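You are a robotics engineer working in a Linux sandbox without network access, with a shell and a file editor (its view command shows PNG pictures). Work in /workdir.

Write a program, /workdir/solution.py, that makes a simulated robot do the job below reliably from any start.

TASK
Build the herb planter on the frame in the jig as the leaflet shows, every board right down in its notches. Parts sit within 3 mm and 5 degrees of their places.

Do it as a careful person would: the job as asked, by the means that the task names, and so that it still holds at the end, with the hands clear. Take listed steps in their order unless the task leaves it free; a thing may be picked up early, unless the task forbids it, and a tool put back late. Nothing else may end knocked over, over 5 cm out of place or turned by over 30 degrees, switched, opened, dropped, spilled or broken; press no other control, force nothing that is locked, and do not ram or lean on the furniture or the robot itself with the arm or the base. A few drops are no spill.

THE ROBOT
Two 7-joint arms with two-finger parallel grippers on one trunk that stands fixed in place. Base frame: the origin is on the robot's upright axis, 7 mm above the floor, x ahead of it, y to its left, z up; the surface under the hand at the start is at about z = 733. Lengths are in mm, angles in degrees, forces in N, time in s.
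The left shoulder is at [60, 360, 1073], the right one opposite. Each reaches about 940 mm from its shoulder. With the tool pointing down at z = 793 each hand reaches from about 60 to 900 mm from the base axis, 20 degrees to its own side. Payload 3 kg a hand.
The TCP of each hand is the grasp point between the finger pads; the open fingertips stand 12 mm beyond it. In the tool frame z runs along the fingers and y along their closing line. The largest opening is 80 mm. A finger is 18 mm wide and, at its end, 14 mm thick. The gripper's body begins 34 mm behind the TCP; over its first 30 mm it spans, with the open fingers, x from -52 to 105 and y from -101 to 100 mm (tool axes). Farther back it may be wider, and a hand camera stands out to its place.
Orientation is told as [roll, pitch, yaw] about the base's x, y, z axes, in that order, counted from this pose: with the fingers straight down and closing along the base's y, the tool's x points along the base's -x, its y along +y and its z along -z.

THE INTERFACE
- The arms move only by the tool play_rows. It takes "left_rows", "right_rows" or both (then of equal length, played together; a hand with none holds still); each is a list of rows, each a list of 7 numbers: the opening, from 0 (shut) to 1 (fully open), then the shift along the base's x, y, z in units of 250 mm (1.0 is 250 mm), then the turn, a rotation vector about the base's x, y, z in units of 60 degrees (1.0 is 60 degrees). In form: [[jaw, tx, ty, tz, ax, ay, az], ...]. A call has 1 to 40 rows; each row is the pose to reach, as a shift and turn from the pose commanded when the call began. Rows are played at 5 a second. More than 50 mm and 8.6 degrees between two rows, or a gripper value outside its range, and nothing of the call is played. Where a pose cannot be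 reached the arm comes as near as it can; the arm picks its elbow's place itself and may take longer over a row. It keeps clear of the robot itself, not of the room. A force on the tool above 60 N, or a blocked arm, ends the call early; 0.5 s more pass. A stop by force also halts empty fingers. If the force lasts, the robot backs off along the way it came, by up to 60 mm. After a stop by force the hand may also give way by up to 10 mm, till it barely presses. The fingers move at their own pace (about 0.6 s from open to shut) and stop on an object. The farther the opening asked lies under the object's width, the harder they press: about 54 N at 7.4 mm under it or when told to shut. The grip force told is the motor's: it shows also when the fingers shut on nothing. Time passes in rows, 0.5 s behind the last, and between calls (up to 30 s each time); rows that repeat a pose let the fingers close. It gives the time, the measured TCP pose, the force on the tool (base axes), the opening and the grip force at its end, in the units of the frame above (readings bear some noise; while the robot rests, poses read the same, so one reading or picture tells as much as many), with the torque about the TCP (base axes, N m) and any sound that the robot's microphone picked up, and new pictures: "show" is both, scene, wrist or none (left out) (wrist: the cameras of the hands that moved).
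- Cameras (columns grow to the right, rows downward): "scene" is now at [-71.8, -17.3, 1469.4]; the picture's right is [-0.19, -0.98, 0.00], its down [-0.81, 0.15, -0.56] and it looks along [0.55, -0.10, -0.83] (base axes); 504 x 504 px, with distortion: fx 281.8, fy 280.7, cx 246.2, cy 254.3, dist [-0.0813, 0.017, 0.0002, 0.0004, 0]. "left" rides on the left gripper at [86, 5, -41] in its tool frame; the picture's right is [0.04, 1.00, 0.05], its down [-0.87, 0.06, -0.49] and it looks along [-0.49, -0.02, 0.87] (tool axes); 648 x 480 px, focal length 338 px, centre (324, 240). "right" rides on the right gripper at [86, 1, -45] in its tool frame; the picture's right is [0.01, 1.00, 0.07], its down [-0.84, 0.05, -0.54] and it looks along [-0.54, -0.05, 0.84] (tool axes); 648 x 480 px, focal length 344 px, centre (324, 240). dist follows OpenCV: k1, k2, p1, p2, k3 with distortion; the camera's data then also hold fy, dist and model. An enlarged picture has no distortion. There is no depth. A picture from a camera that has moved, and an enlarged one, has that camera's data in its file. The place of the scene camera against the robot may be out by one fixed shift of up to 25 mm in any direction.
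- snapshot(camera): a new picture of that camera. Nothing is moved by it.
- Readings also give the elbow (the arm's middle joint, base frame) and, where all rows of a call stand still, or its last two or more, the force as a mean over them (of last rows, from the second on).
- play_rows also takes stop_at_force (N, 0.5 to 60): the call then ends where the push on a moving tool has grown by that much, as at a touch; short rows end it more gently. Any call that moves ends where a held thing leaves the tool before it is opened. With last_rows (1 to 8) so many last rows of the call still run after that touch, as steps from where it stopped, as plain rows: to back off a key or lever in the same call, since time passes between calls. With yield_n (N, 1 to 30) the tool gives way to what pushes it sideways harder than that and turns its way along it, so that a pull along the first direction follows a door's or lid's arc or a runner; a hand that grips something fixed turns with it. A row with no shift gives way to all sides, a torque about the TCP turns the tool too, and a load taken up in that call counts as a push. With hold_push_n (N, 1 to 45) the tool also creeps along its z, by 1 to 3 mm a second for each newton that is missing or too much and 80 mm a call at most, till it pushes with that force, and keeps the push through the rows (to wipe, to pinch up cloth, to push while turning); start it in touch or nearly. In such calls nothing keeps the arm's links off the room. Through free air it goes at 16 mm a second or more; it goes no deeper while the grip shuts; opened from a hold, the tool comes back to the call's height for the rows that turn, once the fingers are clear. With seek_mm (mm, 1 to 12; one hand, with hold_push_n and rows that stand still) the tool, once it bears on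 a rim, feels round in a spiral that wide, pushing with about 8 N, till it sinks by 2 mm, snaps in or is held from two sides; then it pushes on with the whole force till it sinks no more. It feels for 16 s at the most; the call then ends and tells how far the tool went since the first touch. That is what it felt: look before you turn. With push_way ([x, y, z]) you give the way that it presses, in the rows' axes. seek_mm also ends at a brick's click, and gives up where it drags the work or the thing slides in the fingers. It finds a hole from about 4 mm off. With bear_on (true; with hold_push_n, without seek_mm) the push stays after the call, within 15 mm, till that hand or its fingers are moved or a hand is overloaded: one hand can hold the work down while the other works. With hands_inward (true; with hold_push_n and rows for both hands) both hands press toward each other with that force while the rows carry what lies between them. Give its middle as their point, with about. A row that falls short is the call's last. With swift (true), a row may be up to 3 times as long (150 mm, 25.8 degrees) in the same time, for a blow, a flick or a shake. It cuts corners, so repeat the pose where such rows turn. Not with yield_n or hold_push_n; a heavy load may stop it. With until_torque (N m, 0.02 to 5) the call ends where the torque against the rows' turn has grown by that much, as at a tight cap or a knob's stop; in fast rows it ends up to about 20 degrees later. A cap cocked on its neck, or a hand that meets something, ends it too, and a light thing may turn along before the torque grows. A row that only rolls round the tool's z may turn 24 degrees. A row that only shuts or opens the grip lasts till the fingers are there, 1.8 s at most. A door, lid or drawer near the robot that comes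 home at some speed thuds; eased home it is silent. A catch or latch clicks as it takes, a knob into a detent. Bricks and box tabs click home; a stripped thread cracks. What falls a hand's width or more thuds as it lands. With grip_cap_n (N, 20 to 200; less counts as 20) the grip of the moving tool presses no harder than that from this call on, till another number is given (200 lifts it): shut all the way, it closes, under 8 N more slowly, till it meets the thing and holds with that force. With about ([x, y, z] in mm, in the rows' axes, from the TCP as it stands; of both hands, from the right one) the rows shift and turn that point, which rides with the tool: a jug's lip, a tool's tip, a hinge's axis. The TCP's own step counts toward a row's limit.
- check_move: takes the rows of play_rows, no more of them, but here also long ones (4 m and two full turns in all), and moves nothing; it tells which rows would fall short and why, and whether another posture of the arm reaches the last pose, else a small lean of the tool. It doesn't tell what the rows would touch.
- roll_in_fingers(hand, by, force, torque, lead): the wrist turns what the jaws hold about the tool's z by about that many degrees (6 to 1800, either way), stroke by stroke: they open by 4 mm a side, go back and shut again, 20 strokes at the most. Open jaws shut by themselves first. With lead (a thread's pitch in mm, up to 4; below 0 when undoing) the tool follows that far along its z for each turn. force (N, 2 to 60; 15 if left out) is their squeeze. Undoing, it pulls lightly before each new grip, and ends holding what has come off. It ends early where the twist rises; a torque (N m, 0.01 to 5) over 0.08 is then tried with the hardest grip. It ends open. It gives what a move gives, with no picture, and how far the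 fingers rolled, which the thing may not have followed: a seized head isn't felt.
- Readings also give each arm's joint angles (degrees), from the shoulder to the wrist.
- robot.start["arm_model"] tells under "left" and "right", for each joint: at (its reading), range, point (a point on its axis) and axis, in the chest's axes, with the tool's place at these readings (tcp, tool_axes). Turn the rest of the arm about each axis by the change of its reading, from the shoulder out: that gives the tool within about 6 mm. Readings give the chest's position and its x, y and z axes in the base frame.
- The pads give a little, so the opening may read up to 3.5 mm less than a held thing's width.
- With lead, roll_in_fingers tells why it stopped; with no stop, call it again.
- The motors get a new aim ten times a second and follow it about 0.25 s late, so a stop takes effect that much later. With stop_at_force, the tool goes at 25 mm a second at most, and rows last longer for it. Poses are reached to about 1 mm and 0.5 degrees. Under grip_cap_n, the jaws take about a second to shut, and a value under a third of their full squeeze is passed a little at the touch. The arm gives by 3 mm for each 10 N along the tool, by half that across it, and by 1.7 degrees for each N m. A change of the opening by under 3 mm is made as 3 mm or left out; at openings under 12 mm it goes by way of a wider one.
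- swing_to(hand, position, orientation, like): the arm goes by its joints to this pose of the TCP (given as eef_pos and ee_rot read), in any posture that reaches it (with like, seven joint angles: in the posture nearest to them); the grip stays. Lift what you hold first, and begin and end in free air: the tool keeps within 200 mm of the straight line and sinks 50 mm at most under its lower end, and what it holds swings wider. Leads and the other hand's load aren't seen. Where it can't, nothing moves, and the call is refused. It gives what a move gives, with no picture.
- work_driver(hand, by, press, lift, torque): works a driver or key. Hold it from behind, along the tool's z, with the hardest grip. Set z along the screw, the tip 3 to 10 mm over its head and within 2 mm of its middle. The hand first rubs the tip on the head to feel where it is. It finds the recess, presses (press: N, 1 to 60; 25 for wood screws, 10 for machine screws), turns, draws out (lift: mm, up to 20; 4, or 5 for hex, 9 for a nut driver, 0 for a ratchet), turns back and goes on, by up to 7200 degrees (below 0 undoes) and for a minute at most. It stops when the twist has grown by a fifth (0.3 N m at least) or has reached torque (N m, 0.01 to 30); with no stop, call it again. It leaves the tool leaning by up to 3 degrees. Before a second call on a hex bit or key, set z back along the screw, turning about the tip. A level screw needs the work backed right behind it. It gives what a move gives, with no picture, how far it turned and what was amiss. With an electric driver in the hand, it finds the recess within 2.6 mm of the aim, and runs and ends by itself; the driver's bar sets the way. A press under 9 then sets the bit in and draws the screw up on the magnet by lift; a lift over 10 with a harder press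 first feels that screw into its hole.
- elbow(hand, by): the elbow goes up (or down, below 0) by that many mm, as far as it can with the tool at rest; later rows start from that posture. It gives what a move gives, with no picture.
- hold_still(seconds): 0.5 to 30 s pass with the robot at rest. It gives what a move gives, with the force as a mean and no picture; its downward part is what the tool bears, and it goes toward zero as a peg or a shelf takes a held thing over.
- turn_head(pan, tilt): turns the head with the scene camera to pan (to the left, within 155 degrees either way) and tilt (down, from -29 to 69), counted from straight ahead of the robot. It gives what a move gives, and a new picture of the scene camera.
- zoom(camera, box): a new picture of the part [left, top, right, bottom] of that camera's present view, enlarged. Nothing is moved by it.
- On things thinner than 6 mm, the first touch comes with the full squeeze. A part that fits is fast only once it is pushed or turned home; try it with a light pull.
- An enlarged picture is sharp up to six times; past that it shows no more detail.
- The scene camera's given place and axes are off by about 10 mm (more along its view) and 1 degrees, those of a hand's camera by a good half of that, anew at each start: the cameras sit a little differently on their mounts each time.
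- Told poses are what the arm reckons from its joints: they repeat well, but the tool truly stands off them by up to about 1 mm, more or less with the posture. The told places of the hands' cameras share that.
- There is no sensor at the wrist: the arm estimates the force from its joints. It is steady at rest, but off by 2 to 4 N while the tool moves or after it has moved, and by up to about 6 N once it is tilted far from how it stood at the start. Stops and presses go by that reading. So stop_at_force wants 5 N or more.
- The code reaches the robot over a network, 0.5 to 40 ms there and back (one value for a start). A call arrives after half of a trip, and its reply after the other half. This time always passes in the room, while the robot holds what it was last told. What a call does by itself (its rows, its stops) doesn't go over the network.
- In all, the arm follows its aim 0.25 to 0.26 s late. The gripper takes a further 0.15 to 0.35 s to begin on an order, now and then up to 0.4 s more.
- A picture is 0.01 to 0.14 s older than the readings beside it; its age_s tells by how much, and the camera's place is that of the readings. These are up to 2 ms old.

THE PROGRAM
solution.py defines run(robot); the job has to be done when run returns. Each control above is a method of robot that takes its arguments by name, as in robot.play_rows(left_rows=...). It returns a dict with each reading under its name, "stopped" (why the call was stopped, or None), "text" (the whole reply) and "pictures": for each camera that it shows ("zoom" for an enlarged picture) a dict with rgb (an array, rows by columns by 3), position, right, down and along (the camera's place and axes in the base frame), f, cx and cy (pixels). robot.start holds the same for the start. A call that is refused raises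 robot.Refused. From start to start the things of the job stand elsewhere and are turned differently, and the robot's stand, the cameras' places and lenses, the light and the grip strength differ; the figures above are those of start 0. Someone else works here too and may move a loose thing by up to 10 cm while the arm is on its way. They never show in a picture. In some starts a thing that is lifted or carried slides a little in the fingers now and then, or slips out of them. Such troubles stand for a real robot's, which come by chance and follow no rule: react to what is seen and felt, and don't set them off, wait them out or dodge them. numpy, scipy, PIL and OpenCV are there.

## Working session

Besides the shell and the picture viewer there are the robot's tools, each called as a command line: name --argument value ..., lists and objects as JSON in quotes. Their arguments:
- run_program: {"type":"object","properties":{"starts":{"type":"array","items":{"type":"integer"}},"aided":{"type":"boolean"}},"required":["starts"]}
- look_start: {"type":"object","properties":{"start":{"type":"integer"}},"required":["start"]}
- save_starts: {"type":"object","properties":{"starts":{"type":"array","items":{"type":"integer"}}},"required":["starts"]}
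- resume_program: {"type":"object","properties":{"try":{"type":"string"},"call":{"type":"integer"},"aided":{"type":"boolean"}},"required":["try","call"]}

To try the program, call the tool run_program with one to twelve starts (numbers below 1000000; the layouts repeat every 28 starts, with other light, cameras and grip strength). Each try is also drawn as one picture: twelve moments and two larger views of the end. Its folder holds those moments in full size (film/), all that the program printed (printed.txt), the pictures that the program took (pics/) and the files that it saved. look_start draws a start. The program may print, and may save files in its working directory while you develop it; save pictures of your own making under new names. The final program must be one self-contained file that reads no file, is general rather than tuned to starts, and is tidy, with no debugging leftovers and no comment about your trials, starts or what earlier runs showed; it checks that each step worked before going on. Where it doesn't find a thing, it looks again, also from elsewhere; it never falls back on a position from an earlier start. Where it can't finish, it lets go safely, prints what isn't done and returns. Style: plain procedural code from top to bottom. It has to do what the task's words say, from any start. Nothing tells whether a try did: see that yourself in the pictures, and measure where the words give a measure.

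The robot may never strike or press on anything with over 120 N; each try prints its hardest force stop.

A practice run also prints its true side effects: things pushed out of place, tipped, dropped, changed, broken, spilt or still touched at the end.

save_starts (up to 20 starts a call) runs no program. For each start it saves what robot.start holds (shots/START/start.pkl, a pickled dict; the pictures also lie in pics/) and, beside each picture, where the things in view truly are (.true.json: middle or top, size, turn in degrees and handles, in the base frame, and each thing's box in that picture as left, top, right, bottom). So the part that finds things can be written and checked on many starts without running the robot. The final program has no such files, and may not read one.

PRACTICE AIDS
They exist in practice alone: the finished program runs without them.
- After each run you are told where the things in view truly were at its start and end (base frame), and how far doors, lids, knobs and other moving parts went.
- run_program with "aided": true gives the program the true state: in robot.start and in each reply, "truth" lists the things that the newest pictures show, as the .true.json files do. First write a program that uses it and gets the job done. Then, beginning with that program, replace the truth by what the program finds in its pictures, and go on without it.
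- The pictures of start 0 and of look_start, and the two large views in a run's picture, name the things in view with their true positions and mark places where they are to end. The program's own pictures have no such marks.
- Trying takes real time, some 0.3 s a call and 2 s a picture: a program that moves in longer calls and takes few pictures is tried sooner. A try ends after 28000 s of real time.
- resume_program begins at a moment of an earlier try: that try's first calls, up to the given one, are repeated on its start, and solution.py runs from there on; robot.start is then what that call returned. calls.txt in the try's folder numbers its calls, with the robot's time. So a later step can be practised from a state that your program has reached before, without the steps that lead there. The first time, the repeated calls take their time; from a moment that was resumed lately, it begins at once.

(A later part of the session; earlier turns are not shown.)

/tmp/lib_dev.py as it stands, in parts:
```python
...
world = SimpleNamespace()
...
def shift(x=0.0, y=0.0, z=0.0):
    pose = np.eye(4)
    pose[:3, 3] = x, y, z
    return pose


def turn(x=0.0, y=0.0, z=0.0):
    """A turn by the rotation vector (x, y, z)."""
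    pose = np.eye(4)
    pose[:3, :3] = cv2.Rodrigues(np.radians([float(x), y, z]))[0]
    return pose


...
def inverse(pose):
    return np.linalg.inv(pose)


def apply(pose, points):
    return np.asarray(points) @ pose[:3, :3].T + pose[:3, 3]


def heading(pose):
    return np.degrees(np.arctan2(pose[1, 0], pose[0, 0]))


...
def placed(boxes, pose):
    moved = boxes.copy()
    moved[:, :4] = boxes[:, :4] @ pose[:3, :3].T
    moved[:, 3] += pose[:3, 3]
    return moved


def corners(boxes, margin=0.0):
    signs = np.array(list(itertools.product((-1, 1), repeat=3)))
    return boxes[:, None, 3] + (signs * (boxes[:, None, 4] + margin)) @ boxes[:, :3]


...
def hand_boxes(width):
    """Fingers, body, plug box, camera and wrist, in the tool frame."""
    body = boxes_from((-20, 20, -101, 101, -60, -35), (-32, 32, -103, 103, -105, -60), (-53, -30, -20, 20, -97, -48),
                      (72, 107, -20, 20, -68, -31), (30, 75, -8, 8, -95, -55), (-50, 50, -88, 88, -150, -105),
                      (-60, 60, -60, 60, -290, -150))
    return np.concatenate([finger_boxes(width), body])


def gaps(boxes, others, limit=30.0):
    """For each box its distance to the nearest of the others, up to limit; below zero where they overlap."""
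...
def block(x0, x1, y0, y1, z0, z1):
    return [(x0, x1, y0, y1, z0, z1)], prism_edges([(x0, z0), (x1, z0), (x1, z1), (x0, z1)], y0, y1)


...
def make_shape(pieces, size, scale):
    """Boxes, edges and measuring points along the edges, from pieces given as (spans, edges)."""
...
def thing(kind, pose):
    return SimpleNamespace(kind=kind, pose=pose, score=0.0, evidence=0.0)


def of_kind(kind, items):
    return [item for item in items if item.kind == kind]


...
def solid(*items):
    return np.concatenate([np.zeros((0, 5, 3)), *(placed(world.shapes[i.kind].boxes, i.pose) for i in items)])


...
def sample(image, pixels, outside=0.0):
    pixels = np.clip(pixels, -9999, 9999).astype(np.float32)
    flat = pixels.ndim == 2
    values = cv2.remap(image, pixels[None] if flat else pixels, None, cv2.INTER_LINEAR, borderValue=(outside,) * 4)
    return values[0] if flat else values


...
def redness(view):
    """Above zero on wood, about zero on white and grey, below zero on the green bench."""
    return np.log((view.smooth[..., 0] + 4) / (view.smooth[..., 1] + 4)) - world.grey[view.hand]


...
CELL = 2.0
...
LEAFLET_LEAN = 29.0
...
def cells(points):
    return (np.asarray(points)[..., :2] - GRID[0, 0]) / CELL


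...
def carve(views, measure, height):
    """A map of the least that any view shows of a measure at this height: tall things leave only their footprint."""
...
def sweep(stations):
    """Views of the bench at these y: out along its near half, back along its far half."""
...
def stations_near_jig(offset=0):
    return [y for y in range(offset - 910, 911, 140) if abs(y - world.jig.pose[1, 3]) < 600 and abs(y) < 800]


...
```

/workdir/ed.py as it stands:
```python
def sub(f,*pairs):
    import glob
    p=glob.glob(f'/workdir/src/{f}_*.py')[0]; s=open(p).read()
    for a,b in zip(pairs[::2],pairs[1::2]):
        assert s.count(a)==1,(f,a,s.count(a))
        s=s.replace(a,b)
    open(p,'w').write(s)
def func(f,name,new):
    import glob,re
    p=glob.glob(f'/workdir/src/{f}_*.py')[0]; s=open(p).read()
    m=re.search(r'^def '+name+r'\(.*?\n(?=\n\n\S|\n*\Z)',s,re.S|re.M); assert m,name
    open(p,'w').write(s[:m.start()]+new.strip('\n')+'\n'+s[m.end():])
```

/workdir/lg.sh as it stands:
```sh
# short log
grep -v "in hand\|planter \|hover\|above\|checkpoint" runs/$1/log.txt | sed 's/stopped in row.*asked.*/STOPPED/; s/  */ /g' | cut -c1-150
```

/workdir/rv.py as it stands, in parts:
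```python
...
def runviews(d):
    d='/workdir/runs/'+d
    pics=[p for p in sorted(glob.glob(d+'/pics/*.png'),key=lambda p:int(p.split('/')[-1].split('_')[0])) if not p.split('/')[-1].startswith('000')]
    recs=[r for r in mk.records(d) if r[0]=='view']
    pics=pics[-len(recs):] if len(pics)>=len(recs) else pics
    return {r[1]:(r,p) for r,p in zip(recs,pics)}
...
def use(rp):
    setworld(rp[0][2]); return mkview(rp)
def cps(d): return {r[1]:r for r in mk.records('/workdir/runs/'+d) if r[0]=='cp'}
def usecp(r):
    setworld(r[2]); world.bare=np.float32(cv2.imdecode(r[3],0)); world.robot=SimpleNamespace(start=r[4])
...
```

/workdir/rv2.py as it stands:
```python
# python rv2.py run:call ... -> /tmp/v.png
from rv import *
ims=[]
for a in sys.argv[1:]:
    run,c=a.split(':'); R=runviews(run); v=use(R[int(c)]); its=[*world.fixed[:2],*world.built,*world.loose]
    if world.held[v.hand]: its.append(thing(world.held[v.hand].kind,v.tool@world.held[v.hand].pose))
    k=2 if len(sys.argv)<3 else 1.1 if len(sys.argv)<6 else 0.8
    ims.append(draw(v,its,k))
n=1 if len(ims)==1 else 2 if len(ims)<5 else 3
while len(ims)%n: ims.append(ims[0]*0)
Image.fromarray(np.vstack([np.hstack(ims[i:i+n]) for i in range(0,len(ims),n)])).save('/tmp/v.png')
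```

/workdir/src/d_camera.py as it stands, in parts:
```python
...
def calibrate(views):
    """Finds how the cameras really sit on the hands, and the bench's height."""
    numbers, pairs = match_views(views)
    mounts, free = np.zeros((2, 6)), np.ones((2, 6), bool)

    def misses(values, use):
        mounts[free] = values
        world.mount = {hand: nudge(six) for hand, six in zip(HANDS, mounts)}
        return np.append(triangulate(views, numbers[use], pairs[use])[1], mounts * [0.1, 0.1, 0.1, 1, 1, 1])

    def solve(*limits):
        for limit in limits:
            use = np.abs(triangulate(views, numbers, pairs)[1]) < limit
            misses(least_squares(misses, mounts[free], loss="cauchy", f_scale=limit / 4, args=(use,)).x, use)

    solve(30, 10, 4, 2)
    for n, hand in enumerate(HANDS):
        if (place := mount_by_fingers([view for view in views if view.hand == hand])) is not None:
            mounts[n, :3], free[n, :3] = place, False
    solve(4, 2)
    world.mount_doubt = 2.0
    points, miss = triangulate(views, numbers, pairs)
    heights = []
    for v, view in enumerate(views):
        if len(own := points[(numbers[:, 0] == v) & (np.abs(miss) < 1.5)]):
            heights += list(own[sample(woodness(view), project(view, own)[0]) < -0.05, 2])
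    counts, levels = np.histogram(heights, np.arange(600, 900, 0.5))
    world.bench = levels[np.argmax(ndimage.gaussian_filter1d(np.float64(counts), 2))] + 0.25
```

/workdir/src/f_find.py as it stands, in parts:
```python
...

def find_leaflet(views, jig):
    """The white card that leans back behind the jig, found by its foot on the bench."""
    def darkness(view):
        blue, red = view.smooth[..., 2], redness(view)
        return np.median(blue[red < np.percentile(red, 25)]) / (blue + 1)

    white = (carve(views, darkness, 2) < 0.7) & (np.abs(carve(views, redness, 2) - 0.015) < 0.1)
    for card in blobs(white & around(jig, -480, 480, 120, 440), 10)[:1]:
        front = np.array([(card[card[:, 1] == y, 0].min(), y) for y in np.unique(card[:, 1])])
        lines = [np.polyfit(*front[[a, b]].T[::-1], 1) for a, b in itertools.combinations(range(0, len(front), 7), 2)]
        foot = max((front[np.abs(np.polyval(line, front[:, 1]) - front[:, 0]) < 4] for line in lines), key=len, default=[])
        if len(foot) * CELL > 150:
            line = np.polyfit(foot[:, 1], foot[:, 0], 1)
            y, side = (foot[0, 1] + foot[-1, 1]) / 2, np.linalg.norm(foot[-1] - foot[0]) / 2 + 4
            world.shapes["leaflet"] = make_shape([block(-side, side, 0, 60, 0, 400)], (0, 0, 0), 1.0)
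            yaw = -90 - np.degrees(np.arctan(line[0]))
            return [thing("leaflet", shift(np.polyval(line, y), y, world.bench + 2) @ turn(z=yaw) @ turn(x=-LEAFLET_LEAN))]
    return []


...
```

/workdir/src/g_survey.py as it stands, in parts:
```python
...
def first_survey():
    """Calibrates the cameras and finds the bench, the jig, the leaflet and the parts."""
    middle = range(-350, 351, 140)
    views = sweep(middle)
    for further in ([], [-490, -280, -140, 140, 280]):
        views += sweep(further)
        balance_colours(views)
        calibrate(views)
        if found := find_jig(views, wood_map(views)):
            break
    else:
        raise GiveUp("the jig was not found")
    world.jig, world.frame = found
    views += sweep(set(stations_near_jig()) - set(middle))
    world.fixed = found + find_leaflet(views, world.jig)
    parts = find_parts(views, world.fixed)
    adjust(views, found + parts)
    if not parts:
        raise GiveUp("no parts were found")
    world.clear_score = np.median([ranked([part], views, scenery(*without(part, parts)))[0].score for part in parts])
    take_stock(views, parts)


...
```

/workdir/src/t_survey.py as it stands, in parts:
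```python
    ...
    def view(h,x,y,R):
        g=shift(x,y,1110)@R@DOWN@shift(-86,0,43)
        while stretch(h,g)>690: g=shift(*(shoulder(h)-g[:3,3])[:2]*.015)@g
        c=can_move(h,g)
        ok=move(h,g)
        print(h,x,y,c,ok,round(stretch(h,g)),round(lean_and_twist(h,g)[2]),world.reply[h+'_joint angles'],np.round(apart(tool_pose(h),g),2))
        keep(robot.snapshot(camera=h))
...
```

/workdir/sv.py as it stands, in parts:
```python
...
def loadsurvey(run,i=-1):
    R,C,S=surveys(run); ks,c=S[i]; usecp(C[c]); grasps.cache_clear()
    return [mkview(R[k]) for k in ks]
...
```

```bash
cd /workdir && sh() { awk -v a=$2 -v b=$3 '$1>=a && $1<=b' runs/$1/log.txt | grep -v "checkpoint\|hover" | sed 's/stopped in row.*asked.*/STOPPED/; s/  */ /g; s/np.float64//g; s/\([0-9]\.[0-9][0-9]\)[0-9]*/\1/g' | cut -c1-150; }; sh 023_start32 144 340 | grep -v "in hand\|above"; echo; sh 023_start32 395 395;  sh 023_start32 512 512; sh 023_start32 603 603; echo; sh 023_start73 660 720
```

```text
 144 229.8 FALLEN slat [ 775.84 -247.48 773.07] [ 0.17 -0.1 -0.98] 0.83 139.36
 144 229.8 loose [3, 6, 6, 2, 2] [0.76 0.78 0.81] 0.85 0
 144 229.8 PICK right slat 2 [ 775.84 -247.48 773.07] grip [11.33 0. 6.28] jaw 54.63 cost 3.56 False
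 146 254.1 confirm slat [-0.54 0.35 0.05 0.04 0.03 0.26] 0.66 False
 148 257.8 feel [ 0.02 -0.64 0.23 -0.11 0.15 0.16] [0.7, 1.0, 2.6] None
 149 259.7 grip 37.7 38.63 60.9 [1.4, 0.3, 0.6]
 151 261.0 SET DOWN [ 490.84 -561.92 763.22]
 156 271.5 feel [ 0.66 -0.08 2.18 -0.04 0.21 -0. ] [1.3, 1.1, 0.8] STOPPED
 158 274.0 PICK right slat 2 [ 778.01 -501.12 755.34] grip [ 0. 0. 14.18] jaw 54.63 cost 4.79 True
 160 277.1 confirm slat [-0.25 0.28 0. 0. -0. -0.04] 0.74 False
 162 280.8 feel [ 0.34 -0.16 -0.12 -0.26 -0.11 0.13] [-0.3, 1.6, 1.4] None
 163 282.1 grip 37.1 38.63 60.7 [-0.2, 1.6, 1.4]
 168 288.2 planter [-0.99 0.34 0.25 0.09 -0.04 -0.12] 0.59
 170 291.3 feel [ 1.55 0.41 3.57 -0.08 -0.52 0.01] [1.2, 1.2, 6.2] None
 175 295.8 planter [-1.02 0.46 0.58 0.07 -0.08 -0.03] 0.76
 175 295.8 planter [-1.05 0.52 0.44 0.06 -0.13 0.02] 0.77
 175 295.8 SEATED slat 0 [0.97 0.5 0.29] [ 0.18 0.16 -0.34] 0.77
 175 295.8 PICK right slat 2 [ 494.88 -571.49 755.34] grip [-0.39 0. 8.21] jaw 54.63 cost 3.69 True
 178 299.7 confirm slat [-0.18 0.14 -0. 0. 0. -0.03] 0.75 False
 180 303.4 feel [-0.15 0.13 -0.09 0.09 0.03 -0.12] [0.9, 2.5, 1.6] None
 181 304.9 grip 37.7 38.63 61.3 [0.8, 2.2, 0.3]
 186 310.6 planter [-1.15 0.37 0.34 0.09 -0.11 -0.07] 0.62
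 188 313.7 feel [ 1.1 0.27 3.67 -0.2 -0.52 -0.17] [0.7, 0.1, 6.8] None
 193 318.0 planter [-1.08 0.34 0.19 0.09 -0.03 -0.02] 0.79
 193 318.0 planter [-0.53 0.2 0.26 0.01 -0.04 -0.06] 0.8
 193 318.0 SEATED slat 1 [-0.27 -0.2 0.06] [ 0.39 0.07 -0.05] 0.83
 193 318.0 PICK right slat 2 [ 860.01 -667.35 755.34] grip [ 6.71 0. 20.03] jaw 54.63 cost 9.6 True
 196 324.4 confirm slat [ 0.18 0.38 0. 0. -0. 0.05] 0.72 False
 198 328.1 feel [-0.05 0.01 -0.27 -0.07 -0.07 -0.11] [0.9, 1.6, 1.6] None
 199 330.1 grip 37.4 38.63 61.1 [0.0, 0.8, 0.7]
 205 339.0 planter [-0.98 0.49 0.37 0.09 -0.01 0.01] 0.77
 207 342.2 feel [ 0.45 0.24 3.13 0.15 0.2 -0.22] [0.3, 0.7, 5.0] None
 212 346.5 planter [-0.81 0.28 -0.69 0.09 0.02 0.02] 0.83
 212 346.5 planter [-0.6 0.08 0.24 0.06 -0.01 -0.04] 0.77
 212 346.5 SEATED slat 2 [0.38 0.82 0.2 ] [ 0.24 -0.04 -0. ] 0.81
 212 346.5 PICK right long 2 [761.81 0.47 766.64] grip [-27.31 -0. 16.08] jaw 23.52 cost 4.87 True
 216 355.3 confirm long [ 0.22 -0.9 0. 0. 0. -0.1 ] 0.78 False
 218 359.0 feel [-0.3 0.08 -0.19 -0.07 0.12 0.2 ] [-0.9, 1.2, 2.2] None
 219 360.3 grip 12.2 13.52 60.8 [-0.7, 1.4, 2.0]
 221 364.8 TEST DROP long [ 769.42 -194.71 846.12]
 223 367.8 SETBACK the right hand was stopped: out of reach
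 271 424.7 FALLEN long [ 769.43 -194.71 775.55] [-0. 0.01 -1. ] 0.84 278.36
 271 424.7 built slat ((2.50), (0.88)) 0.66 78.8
 271 424.7 built slat ((0.39), (0.40)) 0.83 151.73
 271 424.7 built slat ((0.27), (0.36)) 0.84 153.8
 271 424.7 loose [0, 6, 6, 2, 2] [0.77 0.79 0.83] 0.85 3
 271 424.7 PICK right long 2 [ 769.43 -194.71 775.55] grip [-27.31 -0. 16.08] jaw 29.52 cost 3.81 False
 273 456.6 confirm long [-0.33 0.06 -0. 0. -0. -0.04] 0.7 False
 275 460.3 feel [ 0.01 -0.57 0.4 0.18 -0.14 0.06] [0.3, 0.8, 1.7] None
 276 461.6 grip 12.2 13.52 61.4 [0.5, 0.8, 1.9]
 278 463.0 SET DOWN [ 369.02 -366.2 790.01]
 280 470.0 feel [ 0.78 -0.2 3.09 0.39 0.02 0.27] [0.3, 2.2, 3.7] STOPPED
 282 472.2 PICK right long 2 [ 599.23 -435.66 766.64] grip [-27.31 -0. 16.08] jaw 19.52 cost 4.53 True
 285 478.1 confirm long [-0.3 0.28 0. -0. -0. -0.06] 0.75 False
 287 481.8 feel [ 0.36 -0.35 -0.09 -0.18 0.06 -0.22] [2.2, 1.1, -0.7] None
 288 483.2 grip 12.5 13.52 60.9 [2.3, 1.2, -0.6]
 293 489.4 planter [ 0.26 -0.35 0.42 -0.11 0.09 -0.07] 0.68
 295 493.9 feel [0.83 0.05 5.19 0.32 0.13 0.04] [-1.3, 0.3, 8.9] None
 300 498.3 planter [ 0.65 0.37 -0.51 -0.02 0.05 -0.09] 0.74
 300 498.3 planter [ 0.44 0.46 0.28 0.01 0.03 -0.02] 0.74
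 300 498.3 SEATED long 3 [-0.56 0.44 0.42] [ 0.6 0.16 -0.04] 0.81
 300 498.3 PICK left long 2 [785.93 81.34 766.64] grip [-22.21 0. 22.1 ] jaw 23.52 cost 5.88 True
 303 506.8 confirm long [-0.98 -0.3 0. -0. -0. -0.03] 0.59 False
 305 510.5 feel [ 0.16 -0.09 0.16 0.22 0.05 0. ] [0.9, 0.9, 1.0] None
 306 511.8 grip 12.5 13.52 61.3 [0.9, 0.9, 1.2]
 312 518.5 planter [ 0.02 0.04 0.44 -0. 0.04 -0.11] 0.69
 314 521.7 feel [-1.27 -0.55 26.81 0.02 0.41 0.28] [-3.2, 2.2, 2.9] STOPPED
 319 525.1 planter [-0.03 0. 0.82 -0.01 0.02 -0.05] 0.65
 321 528.3 feel [-1.38 -0.97 25.96 0.21 0.45 0.2 ] [-0.9, 1.0, 2.2] STOPPED
 326 531.8 planter [-0.41 -0.33 0.05 -0.05 -0.02 -0.05] 0.73
 328 535.0 feel [-3.69 -3.6 24.87 0.38 0.8 0.19] [-0.7, 0.8, 1.7] STOPPED
 333 538.5 planter [ 0.16 -0.17 0.57 -0.03 -0.01 -0.05] 0.67
 335 541.6 feel [-1.07 -1.62 26.79 -0.2 -0.3 -0.17] [-1.2, -0.2, 3.7] STOPPED
 336 542.8 SETBACK the part does not go down
 338 543.7 SET DOWN [628.72 391.5 788.98]

 395 616.4 built slat ((1.00), (0.97)) 0.32 -47.26
 395 616.4 built slat ((0.08), (0.31)) 0.82 149.37
 395 616.4 built slat ((0.49), (0.20)) 0.85 163.81
 395 616.4 built long ((0.39), (0.46)) 0.83 296.15
 395 616.4 loose [0, 5, 6, 2, 2] [0.8 0.83 0.83] 0.85 4
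 395 616.4 PICK left long 1 [757.57 137.38 754.37] grip [-74.58 0. -16.4 ] jaw 54.05 cost 6.56 True
 512 781.3 built slat ((0.53), (0.74)) 0.42 -13.86
 512 781.3 built slat ((0.16), (0.64)) 0.78 111.4
 512 781.3 built slat ((0.53), (0.16)) 0.83 164.14
 512 781.3 built long ((0.41), (0.59)) 0.82 268.28
 512 781.3 loose [0, 5, 6, 2, 2] [0.81 0.83 0.83] 0.85 4
 512 781.3 PICK right long 2 [ 367.35 -262.28 766.64] grip [-27.31 -0. 16.08] jaw 29.52 cost 4.1 True
 603 902.1 built slat ((0.83), (1.07)) 0.26 -69.11
 603 902.1 FALLEN slat [ 717.09 -185.34 775.29] [ 0. -0.03 1. ] 0.76 116.05
 603 902.1 FALLEN slat [ 707.41 -241.81 775.51] [ 0.01 -0. 1. ] 0.73 131.04
 603 902.1 FALLEN long [ 770.26 -194.29 775.59] [-0. 0.01 1. ] 0.81 265.59
 603 902.1 FALLEN slat [ 693.7 -121.4 775.34] [ 0. 0.02 -1. ] 0.81 147.16
 603 902.1 loose [3, 6, 6, 2, 2] [0.73 0.76 0.79] 0.85 0
 603 902.1 PICK right long 2 [ 770.26 -194.29 775.59] grip [-34.64 0. 3.76] jaw 29.52 cost 3.1 False

 660 1035.9 feel [ 0.16 0.29 -0.43 -0.09 0.01 0.1 ] [-0.8, -0.5, 0.7] None
 661 1037.3 grip 12.6 13.13 24.0 [-0.7, -0.5, 0.8]
 667 1044.8 in hand [-0.02 -0.12 0.64 0.01 -0.7 0.02] 0.66 0.65
 669 1045.9 in hand [ 0.01 -0.04 0.45 -0. -0.29 -0.03] 0.66 0.66
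 669 1045.9 planter [-0.14 0.43 -0.45 -0.06 0.01 -0.06] 0.76
 670 1047.2 above [ 0.9 0.14 0.14 0.17 -0.06 0.03]
 671 1049.9 feel [ 0.7 0.74 3.99 0.66 -0.1 0.03] [-1.0, -0.9, 9.0] None
 676 1054.3 planter [-0.12 0.33 -0.2 -0. -0.02 -0.16] 0.7
 676 1054.3 planter [-0.58 0.45 -0.71 -0.09 0.06 -0.11] 0.7
 676 1054.3 SEATED strip 15 [-0.82 0.01 0.4 ] [-0.06 0.04 0.25] 0.76
 676 1054.3 PICK left strip 2 [797.62 116.47 742.78] grip [-21.57 0. 5.4 ] jaw 29.13 cost 4.16 True
 682 1065.1 confirm strip [ 1.25 -0.75 0. 0. 0. 0.08] 0.68 False
 684 1068.8 feel [-0.08 0.24 -0.18 -0. -0. 0.18] [1.1, -1.7, 1.9] None
 685 1070.1 grip 12.6 13.13 24.3 [1.0, -1.8, 1.9]
 691 1077.8 in hand [ 0.03 0.2 2.05 -0.03 0.88 -0.17] 0.55 0.54
 693 1079.0 in hand [ 0.01 -0.16 -0.57 0.02 -0.49 0.14] 0.54 0.53
 693 1079.0 planter [-0.55 -0.11 0.4 -0.02 -0.29 0.12] 0.7
 694 1080.2 above [-0.45 0.13 -0.17 0.21 0.16 0.23]
 695 1082.9 feel [ 0.65 -0.77 12.88 -0.01 -0.12 0.23] [0.0, -0.5, 4.0] STOPPED
 698 1085.2 in hand [-0. 0.05 -0.11 -0.01 -0.05 0.02] 0.52 0.52
 700 1086.3 in hand [ 0. -0.06 -0.26 0.01 -0.1 0.03] 0.52 0.52
 700 1086.3 planter [-0.24 -0.25 0.28 0.01 -0.13 0.23] 0.7
 701 1087.6 above [-0.04 0.22 0.48 0.09 0. 0.06]
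 702 1090.2 feel [ 0.66 -1.18 11.63 0.09 0. 0.06] [-2.6, -0.3, 0.1] STOPPED
 705 1092.3 in hand [-0. -0.04 0.13 0. 0.03 0.07] 0.53 0.54
 707 1093.5 in hand [ 0. -0.01 -0.1 0. -0.05 0.01] 0.53 0.53
 707 1093.5 planter [-0.52 -0.38 0.6 0.05 -0.27 0.14] 0.65
 708 1094.7 above [-0.06 0.28 0.06 0.25 0.03 -0.26]
 709 1097.5 feel [-0.16 -0.92 12.71 -0.08 -0.34 0.24] [-0.6, -0.8, 3.7] STOPPED
 712 1099.6 in hand [ 0. 0.11 0.91 -0.02 0.54 -0.01] 0.55 0.55
 714 1100.8 in hand [ 0.01 -0.11 -0.62 0.02 -0.48 0.11] 0.54 0.54
 714 1100.8 planter [-0.5 -0.2 0.06 0.04 -0.15 0.08] 0.66
 715 1102.0 above [ 0.01 -0.18 0.3 -0.16 -0.25 -0.11]
 716 1105.0 feel [ 0.31 -1.78 9.46 0.03 -0.36 -0.11] [0.1, -0.5, 3.7] STOPPED
 717 1105.9 SETBACK the part does not go down
 719 1106.8 in hand [-0.01 0.06 0.19 -0.01 -1.54 0.01] 0.52 0.52
 719 1106.8 SET DOWN [659.92 409.6 746.16]
```

```bash
cd /workdir && cat > sh.sh <<'EOF'
awk -v a=$2 -v b=$3 '$1>=a && $1<=b' runs/$1/log.txt | grep -v "checkpoint\|hover" | sed 's/stopped in row.*asked.*/STOPPED/; s/  */ /g; s/np.float64//g; s/\([0-9]\.[0-9][0-9]\)[0-9]*/\1/g' | cut -c1-150
EOF
bash sh.sh 023_start40 58 200 | grep -v "in hand\|above"; echo; bash sh.sh 023_start68 50 135| grep -v "in hand\|above"; echo; bash sh.sh 023_start34 622 805 | grep -v built; echo; bash sh.sh 022_start97 72 84
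```

```text
 58 82.9 FALLEN long [777.41 406.55 753.9 ] [-0. 1. -0.] 0.77 263.12
 58 82.9 loose [3, 6, 6, 2, 2] [0.77 0.78 0.8 ] 0.87 0
 58 82.9 SLIDE right cap [ 873.95 -127.65 777.49] [ 0.56 -0.31 -0.77] [ -0. -160. 0.]
 61 119.1 confirm cap [-1.39 0.53 -0. 0. -0. 0.12] 0.79 True
 63 122.8 feel [ 0.64 0.53 3.62 0.2 -0.11 0.18] [0.7, 1.7, 9.2] None
 64 130.1 slid [ 1.34 1.53 6.9 0.12 -0.41 0.15] [0.4, 2.7, 12.8] None
 66 131.8 confirm cap [-0.74 -1.31 -0.01 0. -0. 0.01] 0.78 True
 66 131.8 SETBACK things are not where they were
 117 191.7 loose [3, 6, 6, 2, 2] [0.8 0.8 0.81] 0.87 0
 117 191.7 PICK right cap 2 [ 879.07 -242.13 754.85] grip [-66.03 0.13 10.1 ] jaw 45.89 cost 8.87 False
 120 213.3 confirm cap [-0.5 -0.72 -0. 0. -0. -0.03] 0.78 True
 122 216.3 feel [ 0.55 0.44 12. 0.17 -0.32 -0.07] [-0.3, 0.2, 1.6] STOPPED
 124 218.9 SETBACK the part could not be gripped
 125 220.7 SWING right [3.8, 63.3, 0.2, 27.5, -1.4, 83.5, -80.9]
 126 225.2 swung [-6.3, -53.6, -1.9, 163.1, -1.7, 70.3, -66.8]
 177 281.1 loose [3, 6, 6, 2, 2] [0.74 0.8 0.8 ] 0.87 0
 177 281.1 PICK right cap 2 [ 879.12 -242.07 754.85] grip [28.69 -0.13 23.7 ] jaw 45.89 cost 9.46 False
 181 306.1 confirm cap [-0.24 0.44 -0. 0. -0. -0.16] 0.73 True
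 183 310.3 feel [ 0.4 0.15 0.55 -0.02 -0.58 0.05] [-1.0, -0.3, 0.6] STOPPED
 184 312.1 grip 27.4 29.89 64.4 [-1.6, 0.6, 1.4]
 186 313.4 SET DOWN [ 401.94 -407.3 768.49]
 191 325.7 feel [ 0.46 -0.1 2.01 -0.04 -0.14 0.07] [0.0, -0.3, 6.1] None
 193 328.4 PICK right slat 2 [ 793.22 -303.61 754.85] grip [ 0. 0. 14.17] jaw 48.28 cost 5.12 True
 196 333.3 confirm slat [ 0.05 -0.2 -0. -0. -0. 0. ] 0.78 False
 198 337.0 feel [ 0.63 -0.49 -0.12 0.18 0.08 -0.2 ] [-0.9, 1.0, 1.8] None
 199 338.6 grip 36.6 38.28 63.8 [-0.9, 1.0, 1.7]

 59 85.7 loose [3, 6, 6, 2, 2] [0.72 0.76 0.77] 0.81 0
 59 85.7 PICK right cap 2 [ 816.02 -126.37 754.63] grip [-21.91 -0. 1.81] jaw 38.73 cost 4.11 False
 63 116.2 confirm cap [-0.21 0.07 0. 0. -0. 0.01] 0.76 False
 65 119.9 feel [-0.34 0. 0.47 0.12 -0.18 -0.04] [-2.0, -1.6, 0.1] None
 66 121.2 grip 27.9 28.73 64.9 [-2.0, -1.5, 0.4]
 68 122.6 SET DOWN [ 388.83 -422.94 763.91]
 70 130.3 feel [ 0.27 -0.06 1.99 -0.25 -0.28 -0.01] [-1.0, 1.2, -0.8] STOPPED
 72 132.8 SLIDE right cap [ 873.61 -127.39 777.27] [ 0.56 -0.31 -0.77] [-69.28 -40. 0. ]
 78 144.1 confirm cap [-0.01 0.05 -0. 0. -0. -0.09] 0.83 False
 80 147.8 feel [ 1.28 0.24 5.43 0. -0.46 -0.12] [-2.7, 0.2, 6.5] None
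 81 151.8 slid [ 0.96 0.44 6.6 -0.05 -0.55 -0.12] [1.2, 1.1, 13.3] None
 83 153.5 confirm cap [ 5.92 -1.82 0.01 0. -0. -7.28] 0.8 True
 83 153.5 SETBACK things are not where they were
 133 213.1 loose [3, 6, 6, 2, 2] [0.72 0.76 0.76] 0.81 0
 133 213.1 PICK right slat 2 [ 793.12 -303.83 754.63] grip [ 0. 0. 14.17] jaw 48.31 cost 5.12 True
 135 231.7 confirm slat [-0.1 0.42 0. 0. 0. 0.06] 0.67 False

 622 958.1 planter [-0.32 0.65 1.49 0.22 -0.06 -0.14] 0.7
 622 958.1 planter [-0.47 -0.45 0.62 0.13 -0.06 0.14] 0.71
 622 958.1 SEATED cap 17 [-0.55 0.4 0.31] [-0.2 0.61 -0.01] 0.73
 622 958.1 PICK right cap 2 [806.99 -99.21 740.8 ] grip [-2.21 0.13 12.08] jaw 47.56 cost 12.52 False
 622 958.1 SETBACK there is no room for the hand
 666 1014.0 loose [0, 0, 0, 0, 1] [0.83] 0.86 18
 666 1014.0 PICK right cap 2 [807.25 -99.35 740.8 ] grip [-33.41 -0.13 17.2 ] jaw 47.56 cost 12.87 False
 666 1014.0 SETBACK there is no room for the hand
 714 1071.6 loose [0, 0, 0, 0, 1] [0.85] 0.86 18
 714 1071.6 PICK right cap 2 [807.12 -99.44 740.8 ] grip [33.41 0.13 17.2 ] jaw 47.56 cost 14.0 False
 714 1071.6 SETBACK there is no room for the hand
 757 1124.5 loose [0, 0, 0, 0, 1] [0.85] 0.86 18
 757 1124.5 PICK right cap 2 [807.25 -99.52 740.8 ] grip [-14.13 0.13 4.77] jaw 47.56 cost 14.3 False
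 757 1124.5 SETBACK there is no room for the hand
 800 1177.8 loose [0, 0, 0, 0, 1] [0.84] 0.86 18
 800 1177.8 PICK left cap 2 [807.21 -99.39 740.8 ] grip [93.44 0.13 68.55] jaw 47.56 cost 17.15 False
 803 1187.3 confirm cap [ 0.3 -0.2 0. -0. -0. 0.1] 0.76 False
 805 1191.0 feel [ 0.46 0.6 0.11 -0.08 0.02 -0.25] [0.8, 0.5, -0.8] None

 72 132.6 SLIDE right cap [ 873.56 -108.9 762.52] [ 0.57 -0.3 -0.77] [-77.94 -45. 0. ]
 78 143.4 confirm cap [-0.8 -0.93 0. -0. 0. -0. ] 0.84 False
 80 147.1 feel [ 1.14 0.53 5.18 -0. -0.34 0.13] [1.8, -0.4, 8.6] None
 81 151.6 slid [ 1.38 1.93 6.8 0.02 -0.46 0.19] [2.5, 1.6, 13.0] None
 83 153.3 confirm cap [ 0.19 -1.46 0. 0. 0. -9.06] 0.79 True
 83 153.3 SETBACK things are not where they were
```

```bash
cd /workdir && python rv2.py 023_start40:120 023_start40:181 023_start68:83 023_start73:682 023_start73:693 023_start73:714
cat > t31.py <<'EOF'
from sv import *
R=runviews('023_start40')
for c,dz in ((120,-58),(181,-69.5)):
    v=use(R[c]); tool=shift(z=dz)@v.tool; print(tool[:3],v.jaw)
    for it in world.fixed+world.loose:
        g=gaps(placed(hand_boxes(v.jaw),tool),solid(it))
        if g.min()<20: print('  ',it.kind,np.round(g,1))
print(inverse(world.jig.pose)@world.fixed[2].pose)
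R=runviews('023_start68'); use(R[83]); print(inverse(world.jig.pose)@world.fixed[2].pose)
R=runviews('023_start73')
for c in (682,691,693,714):
    v=use(R[c]); p=v.tool@world.held['left'].pose if world.held['left'] else of_kind('strip',world.loose)[0].pose
    print(c,[apply(inverse(p),t['centre']) for t in v.truth if 'strip' in t['name']])
EOF
python t31.py; grep -h " built " runs/02[23]_*/log.txt | sed 's/np.float64//g; s/[(),]//g' | awk '{printf "%s %.1f %.1f %s %s\n",$4,$5,$6,$7,$8}' > /tmp/b.txt; wc -l < /tmp/b.txt; sort -n -k5 /tmp/b.txt | head -12; sort -nr -k2 /tmp/b.txt | head -6;  sort -nr -k3 /tmp/b.txt | head -4
```

```text
[[  -0.09   -0.99    0.11  872.37]
 [  -1.      0.09   -0.01 -308.24]
 [  -0.     -0.11   -0.99  776.94]] 46.2
   cap [ 9.6 24.  29.9 30.   8.1 20.  26.  30.  30.  30.  30.  30.  30.  30.  30. ]
   slat [30.  30.  30.  30.  15.3 17.1 22.7 29.1 30.  30.  30.  30.  30.  30.  30. ]
[[   0.05    0.99    0.13  875.1 ]
 [   0.94   -0.09    0.34 -276.82]
 [   0.34    0.11   -0.93  767.41]] 46.2
   slat [29.  25.  21.6 16.8 30.  30.  30.  30.  20.1 30.  30.  30.  30.  30.  30. ]
   cap [ 8.   9.9 12.3 18.5  8.4 10.6 16.2 22.3 29.5 30.  30.  30.  30.  30.  30. ]
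260
slat 0.8 1.1 0.26 -69.11
slat 1.0 1.0 0.32 -47.26
slat 0.5 0.7 0.42 -13.86
slat 0.3 0.1 0.46 0.15
slat 0.4 0.5 0.57 3.0
short 1.0 0.7 0.47 8.12
strip 0.9 0.9 0.59 19.84
short 0.7 0.5 0.52 22.62
slat 0.9 0.6 0.74 23.12
slat 0.4 0.1 0.76 23.2
short 0.5 1.0 0.53 26.61
strip 0.3 0.6 0.65 27.15
slat 2.6 0.7 0.85 143.87
slat 2.5 0.9 0.66 78.8
slat 1.4 0.9 0.86 104.15
long 1.4 1.5 0.69 106.08
long 1.4 0.3 0.7 166.47
strip 1.3 0.7 0.64 33.5
long 0.9 1.7 0.66 76.19
slat 0.5 1.6 0.72 27.72
slat 0.3 1.6 0.75 60.88
slat 0.6 1.5 0.77 74.44Traceback (most recent call last):
  File "/workdir/t31.py", line 8, in <module>
    print(inverse(world.jig.pose)@world.fixed[2].pose)
                                  ~~~~~~~~~~~^^^
IndexError: list index out of range
```

View /tmp/v.png

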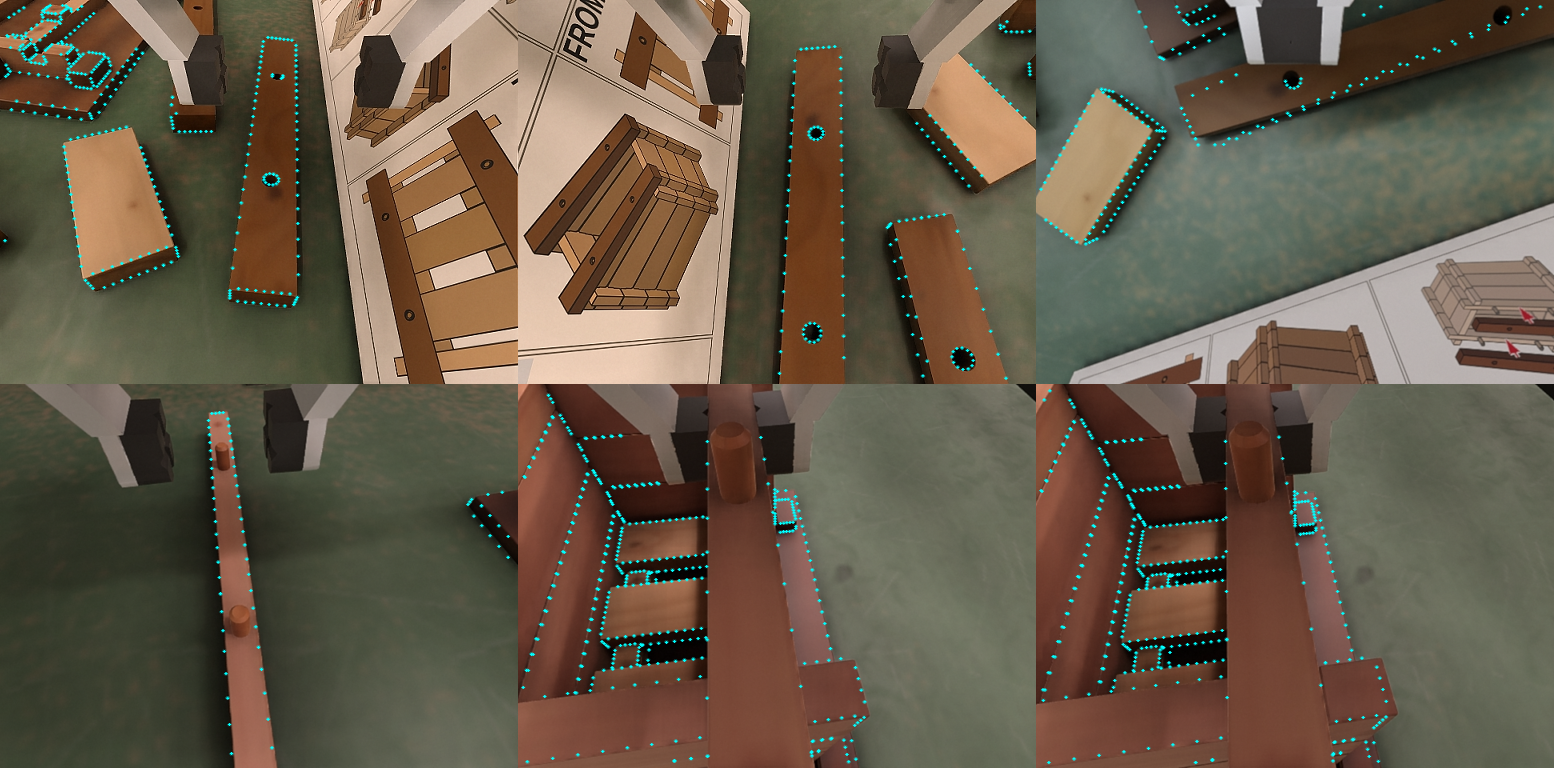

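```bash
cd /workdir && cat > t31.py <<'EOF'
from sv import *
R=runviews('023_start73')
for c in (682,691,693,714):
    v=use(R[c]); p=v.tool@world.held['left'].pose if world.held['left'] else of_kind('strip',world.loose)[0].pose
    print(c,[apply(inverse(p),t['centre']) for t in v.truth if 'strip' in t['name']])
for d in sorted(glob.glob('runs/02[123]_*')):
    C=cps(d[5:])
    if C:
        usecp(C[min(C)]); L=of_kind('leaflet',world.fixed)
        print(d,*[(np.round((inverse(world.jig.pose)@l.pose)[:2,3]),round(heading(inverse(world.jig.pose)@l.pose),1),round(world.shapes['leaflet'].boxes[0,4,0])) for l in L],'%.2f'%world.scale)
EOF
python t31.py | sed 's/np.float64//; s/array//'
cat > t32.py <<'EOF'
from sv import *
ims=[]
for run in sys.argv[1:]:
    V=loadsurvey(run,0); jig=world.jig
    def darkness(view):
        blue, red = view.smooth[..., 2], redness(view)
        return np.median(blue[red < np.percentile(red, 25)]) / (blue + 1)
    a,b=carve(V,darkness,2),carve(V,redness,2); w=(a<.7)&(np.abs(b-.015)<.1)
    c=cells(jig.pose[:3,3]).astype(int); s=np.s_[c[1]-240:c[1]+240,c[0]+40:c[0]+240]
    ims.append(np.hstack([np.uint8(np.clip(np.nan_to_num(m[s]),0,255)).T[::-1,::-1] for m in (a*200,128+b*500,w*255.)]))
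Image.fromarray(np.vstack(ims)).save('/tmp/m.png')
EOF
python t32.py 023_start40 022_start40 023_start73 022_start42 023_start68
```

```text
682 [([ 18.27, 270.94, 128.22])]
691 [([   1.65, -102.67,  -56.01])]
693 [([   1.67, -103.35,  -22.16])]
714 [([   0.5 , -102.81,  -23.74])]
runs/021_start28 (([ 41., 260.]), (0.3), 164) 1.06
runs/021_start37 (([ 14., 268.]), (3.2), 210) 0.97
runs/021_start39 (([ 11., 261.]), (-2.2), 226) 0.96
runs/021_start40 (([ 58., 261.]), (3.2), 224) 0.96
runs/021_start42 (([-100.,  288.]), (2.0), 203) 0.96
runs/021_start43 (([-20., 273.]), (0.8), 218) 1.08
runs/021_start46 (([ 21., 265.]), (0.5), 209) 0.94
runs/021_start66 (([ 12., 289.]), (-1.9), 201) 0.98
runs/021_start72 (([-44., 265.]), (-1.7), 229) 1.00
runs/021_start97 (([-38., 260.]), (-0.6), 229) 0.92
runs/022_start38 (([ 11., 287.]), (-1.8), 200) 0.98
runs/022_start40 (([ 62., 262.]), (3.6), 221) 0.96
runs/022_start42 (([-100.,  286.]), (2.0), 201) 0.96
runs/022_start44 (([-44., 264.]), (-1.7), 226) 1.00
runs/022_start45 (([-13., 264.]), (-2.0), 225) 0.94
runs/022_start47 (([-64., 262.]), (2.2), 209) 0.96
runs/022_start57 (([ 26., 270.]), (-1.0), 214) 1.07
runs/022_start61 (([ -3., 255.]), (1.5), 220) 0.99
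runs/022_start67 (([ 13., 261.]), (-2.2), 225) 0.96
runs/022_start71 (([-22., 273.]), (0.7), 218) 1.08
runs/022_start74 (([ 21., 265.]), (0.3), 205) 0.94
runs/022_start97 (([-37., 260.]), (-0.6), 228) 0.92
runs/023_start30 (([-54., 268.]), (-0.4), 220) 0.97
runs/023_start31 (([ 68., 280.]), (-0.4), 213) 0.96
runs/023_start32 (([ 77., 264.]), (1.0), 210) 0.97
runs/023_start34 (([ 42., 284.]), (-3.2), 200) 1.01
runs/023_start35 (([-23., 273.]), (3.2), 203) 1.01
runs/023_start36 (([ 70., 260.]), (-2.1), 204) 0.96
runs/023_start40 0.96
runs/023_start56 (([-22., 259.]), (0.2), 229) 1.06
runs/023_start65 (([ 13., 269.]), (3.3), 210) 0.97
runs/023_start68 (([ 60., 261.]), (3.2), 226) 0.96
runs/023_start73 (([-15., 265.]), (-2.1), 226) 0.94
runs/023_start95 (([ 12., 260.]), (-2.1), 227) 0.95
```

View /tmp/m.png

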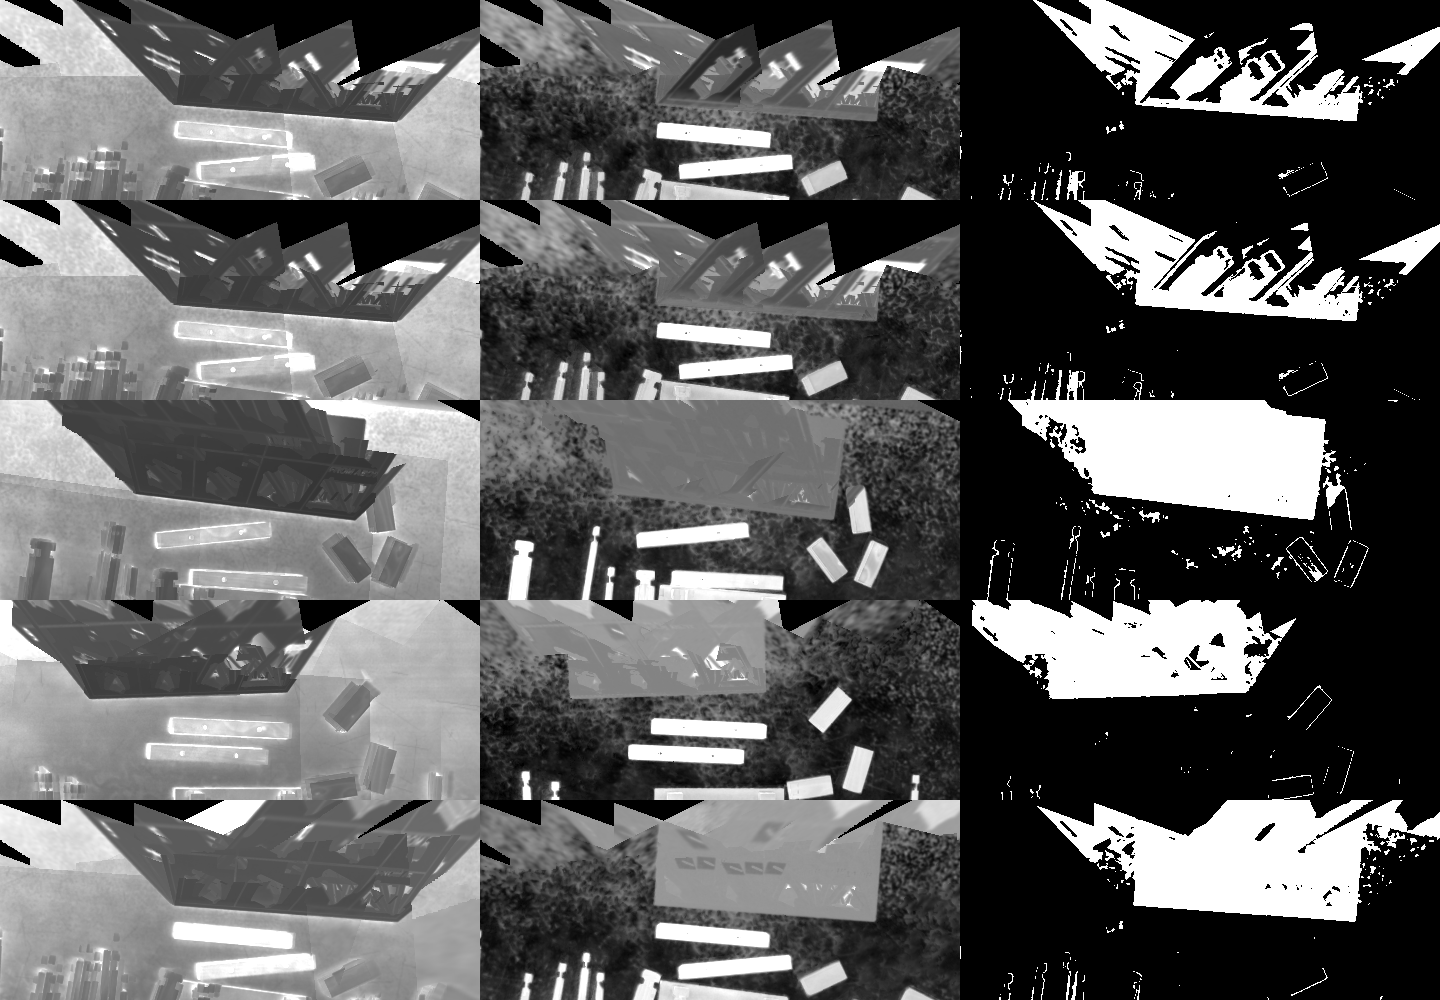

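```bash
cd /workdir && cat > e44.py <<'EOF'
from ed import *
func('f','find_leaflet','''
def find_leaflet(views):
    """The white card that leans back behind the jig, found by its foot on the bench."""
    def darkness(view):
        blue, red = view.smooth[..., 2], redness(view)
        return np.median(blue[red < np.percentile(red, 25)]) / (blue + 1)

    def white_beside(line, y):
        return sample(white, cells(apply(line @ shift(y=y), np.outer(along, (1, 0, 0)))))

    white = np.clip(np.nan_to_num(0.8 - carve(views, darkness, 2)) / 0.3, 0, 1) * (carve(views, redness, 2) < 0.15)
    along = np.arange(-480, 480, CELL)
    lines = (world.jig.pose @ shift(0, y, 2) @ turn(z=yaw / 2) for y in range(150, 420, 2) for yaw in range(-24, 25))
    foot = max(lines, key=lambda line: np.sum(white_beside(line, 2) - white_beside(line, -2)))
    runs = ndimage.label(ndimage.median_filter(white_beside(foot, 5), 5) > 0.5)[0]
    card = max((along[runs == n + 1] for n in range(runs.max())), key=len, default=[])
    if len(card) * CELL < 250:
        return []
    world.shapes["leaflet"] = make_shape([block(card[0], card[-1], 0, 60, 0, 400)], (0, 0, 0), 1.0)
    return [thing("leaflet", foot @ turn(x=-LEAFLET_LEAN))]
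''')
sub('g','world.fixed = found + find_leaflet(views, world.jig)','world.fixed = found + (find_leaflet(views) or find_leaflet(sweep(stations_near_jig(50))))')
EOF
python e44.py; cat > t33.py <<'EOF'
from sv import *
for d in sys.argv[1:]:
    try: V=loadsurvey(d[5:],0)
    except Exception as e: continue
    f=lambda L:[np.round(apply(inverse(world.jig.pose),corners(solid(l))[0,[0,4]])[:,:2]).ravel() for l in L]
    a=f(of_kind('leaflet',world.fixed)); t0=time.time(); b=f(find_leaflet(V)); print(d[5:],*b,*(np.subtract(b,a) if a and b else []),'%.1f'%(time.time()-t0))
EOF
(python t33.py runs/021_* runs/022_start[3-4]* > /tmp/a.txt & python t33.py runs/022_start[5-9]* runs/023_* > /tmp/b.txt; wait); cat /tmp/a.txt /tmp/b.txt
python - <<'EOF'
import glob,re,collections
n=collections.Counter(); 
for d in sorted(glob.glob('/workdir/runs/02[123]_*')):
    L=open(d+'/log.txt').read().split('\n'); tries=[]
    for a,b in zip(L,L[1:]):
        if ' PICK ' in a: kind=a.split()[4]; tries=[]
        if ' above ' in a and ' feel ' in b: tries.append(float(b.split('[')[1].split()[2]))
        if (' SEATED ' in b or 'go down' in b) and tries:
            n[kind]+=1
            if len(tries)>1: print(d[-11:],b.split()[0],kind,tries)
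print(n)
EOF
```

```text
021_start28 [-252.  258.  210.  258.] [-129.   -1.    6.   -3.] 1.5
021_start37 [-196.  256.  224.  278.] [ 0.  0.  0. -2.] 1.4
021_start39 [-210.  267.  238.  252.] [ 5. -3.  1.  0.] 1.4
021_start40 [-168.  247.  284.  271.] [-3. -2.  3. -3.] 1.3
021_start42 [-302.  279.  100.  293.] [ 1. -1. -3. -2.] 1.4
021_start43 [-234.  270.  198.  274.] [ 4.  0.  0. -2.] 1.4
021_start46 [-188.  262.  232.  266.] [-1. -1.  2.  0.] 1.2
021_start66 [-188.  295.  210.  281.] [ 2.  0. -3. -1.] 1.2
021_start72 [-270.  269.  184.  257.] [ 2. -2. -1. -1.] 1.3
021_start97 [-262.  260.  196.  256.] [ 5. -2.  5. -1.] 1.2
022_start38 [-190.  295.  214.  281.] [0. 1. 3. 0.] 1.5
022_start40 [-170.  247.  284.  271.] [-11.  -1.   1.  -5.] 1.6
022_start42 [-302.  280.   98.  291.] [-1.  1. -3. -2.] 1.5
022_start44 [-274.  272.  184.  256.] [-4.  1.  2. -1.] 1.5
022_start45 [-236.  270.  212.  255.] [ 2. -2. -1. -2.] 1.3
022_start47 [-272.  255.  148.  269.] [1. 1. 3. 0.] 1.4
022_start57 [-192.  273.  242.  266.] [-4.  0.  2.  0.] 1.6
022_start61 [-224.  248.  220.  260.] [-1. -1.  4.  0.] 1.5
022_start67 [-214.  271.  240.  252.] [-3.  2.  2.  0.] 1.5
022_start71 [-238.  270.  198.  274.] [ 2. -1.  2. -2.] 1.4
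022_start74 [-190.  262.  232.  266.] [-5. -2.  6.  0.] 1.5
022_start97 [-264.  260.  194.  256.] [ 1. -2.  3. -1.] 1.5
023_start30 [-274.  268.  166.  265.] [ 1. -1.  0. -1.] 1.4
023_start31 [-148.  281.  286.  278.] [-3.  0.  5.  0.] 1.3
023_start32 [-138.  260.  284.  267.] [-4. -1. -3. -1.] 1.5
023_start34 [-158.  294.  244.  273.] [ 0. -1.  2.  0.] 1.4
023_start35 [-228.  262.  180.  283.] [-2.  0.  0. -2.] 1.5
023_start36 [-138.  267.  280.  252.] [-5. -1.  6. -1.] 1.4
023_start40 [-172.  249.  288.  273.] 1.5
023_start56 [-256.  258.  208.  258.] [-5.  0.  1. -2.] 1.4
023_start65 [-198.  258.  226.  280.] [-1.  2.  3. -1.] 1.4
023_start68 [-166.  246.  291.  274.] [-1. -2.  6.  0.] 1.3
023_start73 [-236.  272.  216.  256.] [ 5. -1.  6. -1.] 1.2
023_start95 [-214.  267.  240.  252.] [ 1. -1.  1.  0.] 1.4
021_start37 464 strip [13.39, 3.86]
021_start42 142 slat [6.51, 6.39, 9.34, 6.9]
021_start42 244 slat [7.3, 6.94, 7.03, 6.75]
022_start47 259 long [8.0, 13.81, 4.37]
023_start32 336 long [26.81, 25.96, 24.87, 26.79]
023_start32 456 long [27.01, 23.52, 24.17, 25.11]
023_start32 548 long [27.22, 23.77, 22.78, 26.1]
023_start35 292 short [9.27, 3.59]
023_start35 555 short [8.86, 2.46]
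023_start40 697 short [12.92, 13.12, 13.17, 3.12]
023_start73 717 strip [12.88, 11.63, 12.71, 9.46]
Counter({'long': 184, 'short': 180, 'slat': 98, 'strip': 61, 'cap': 60})
```

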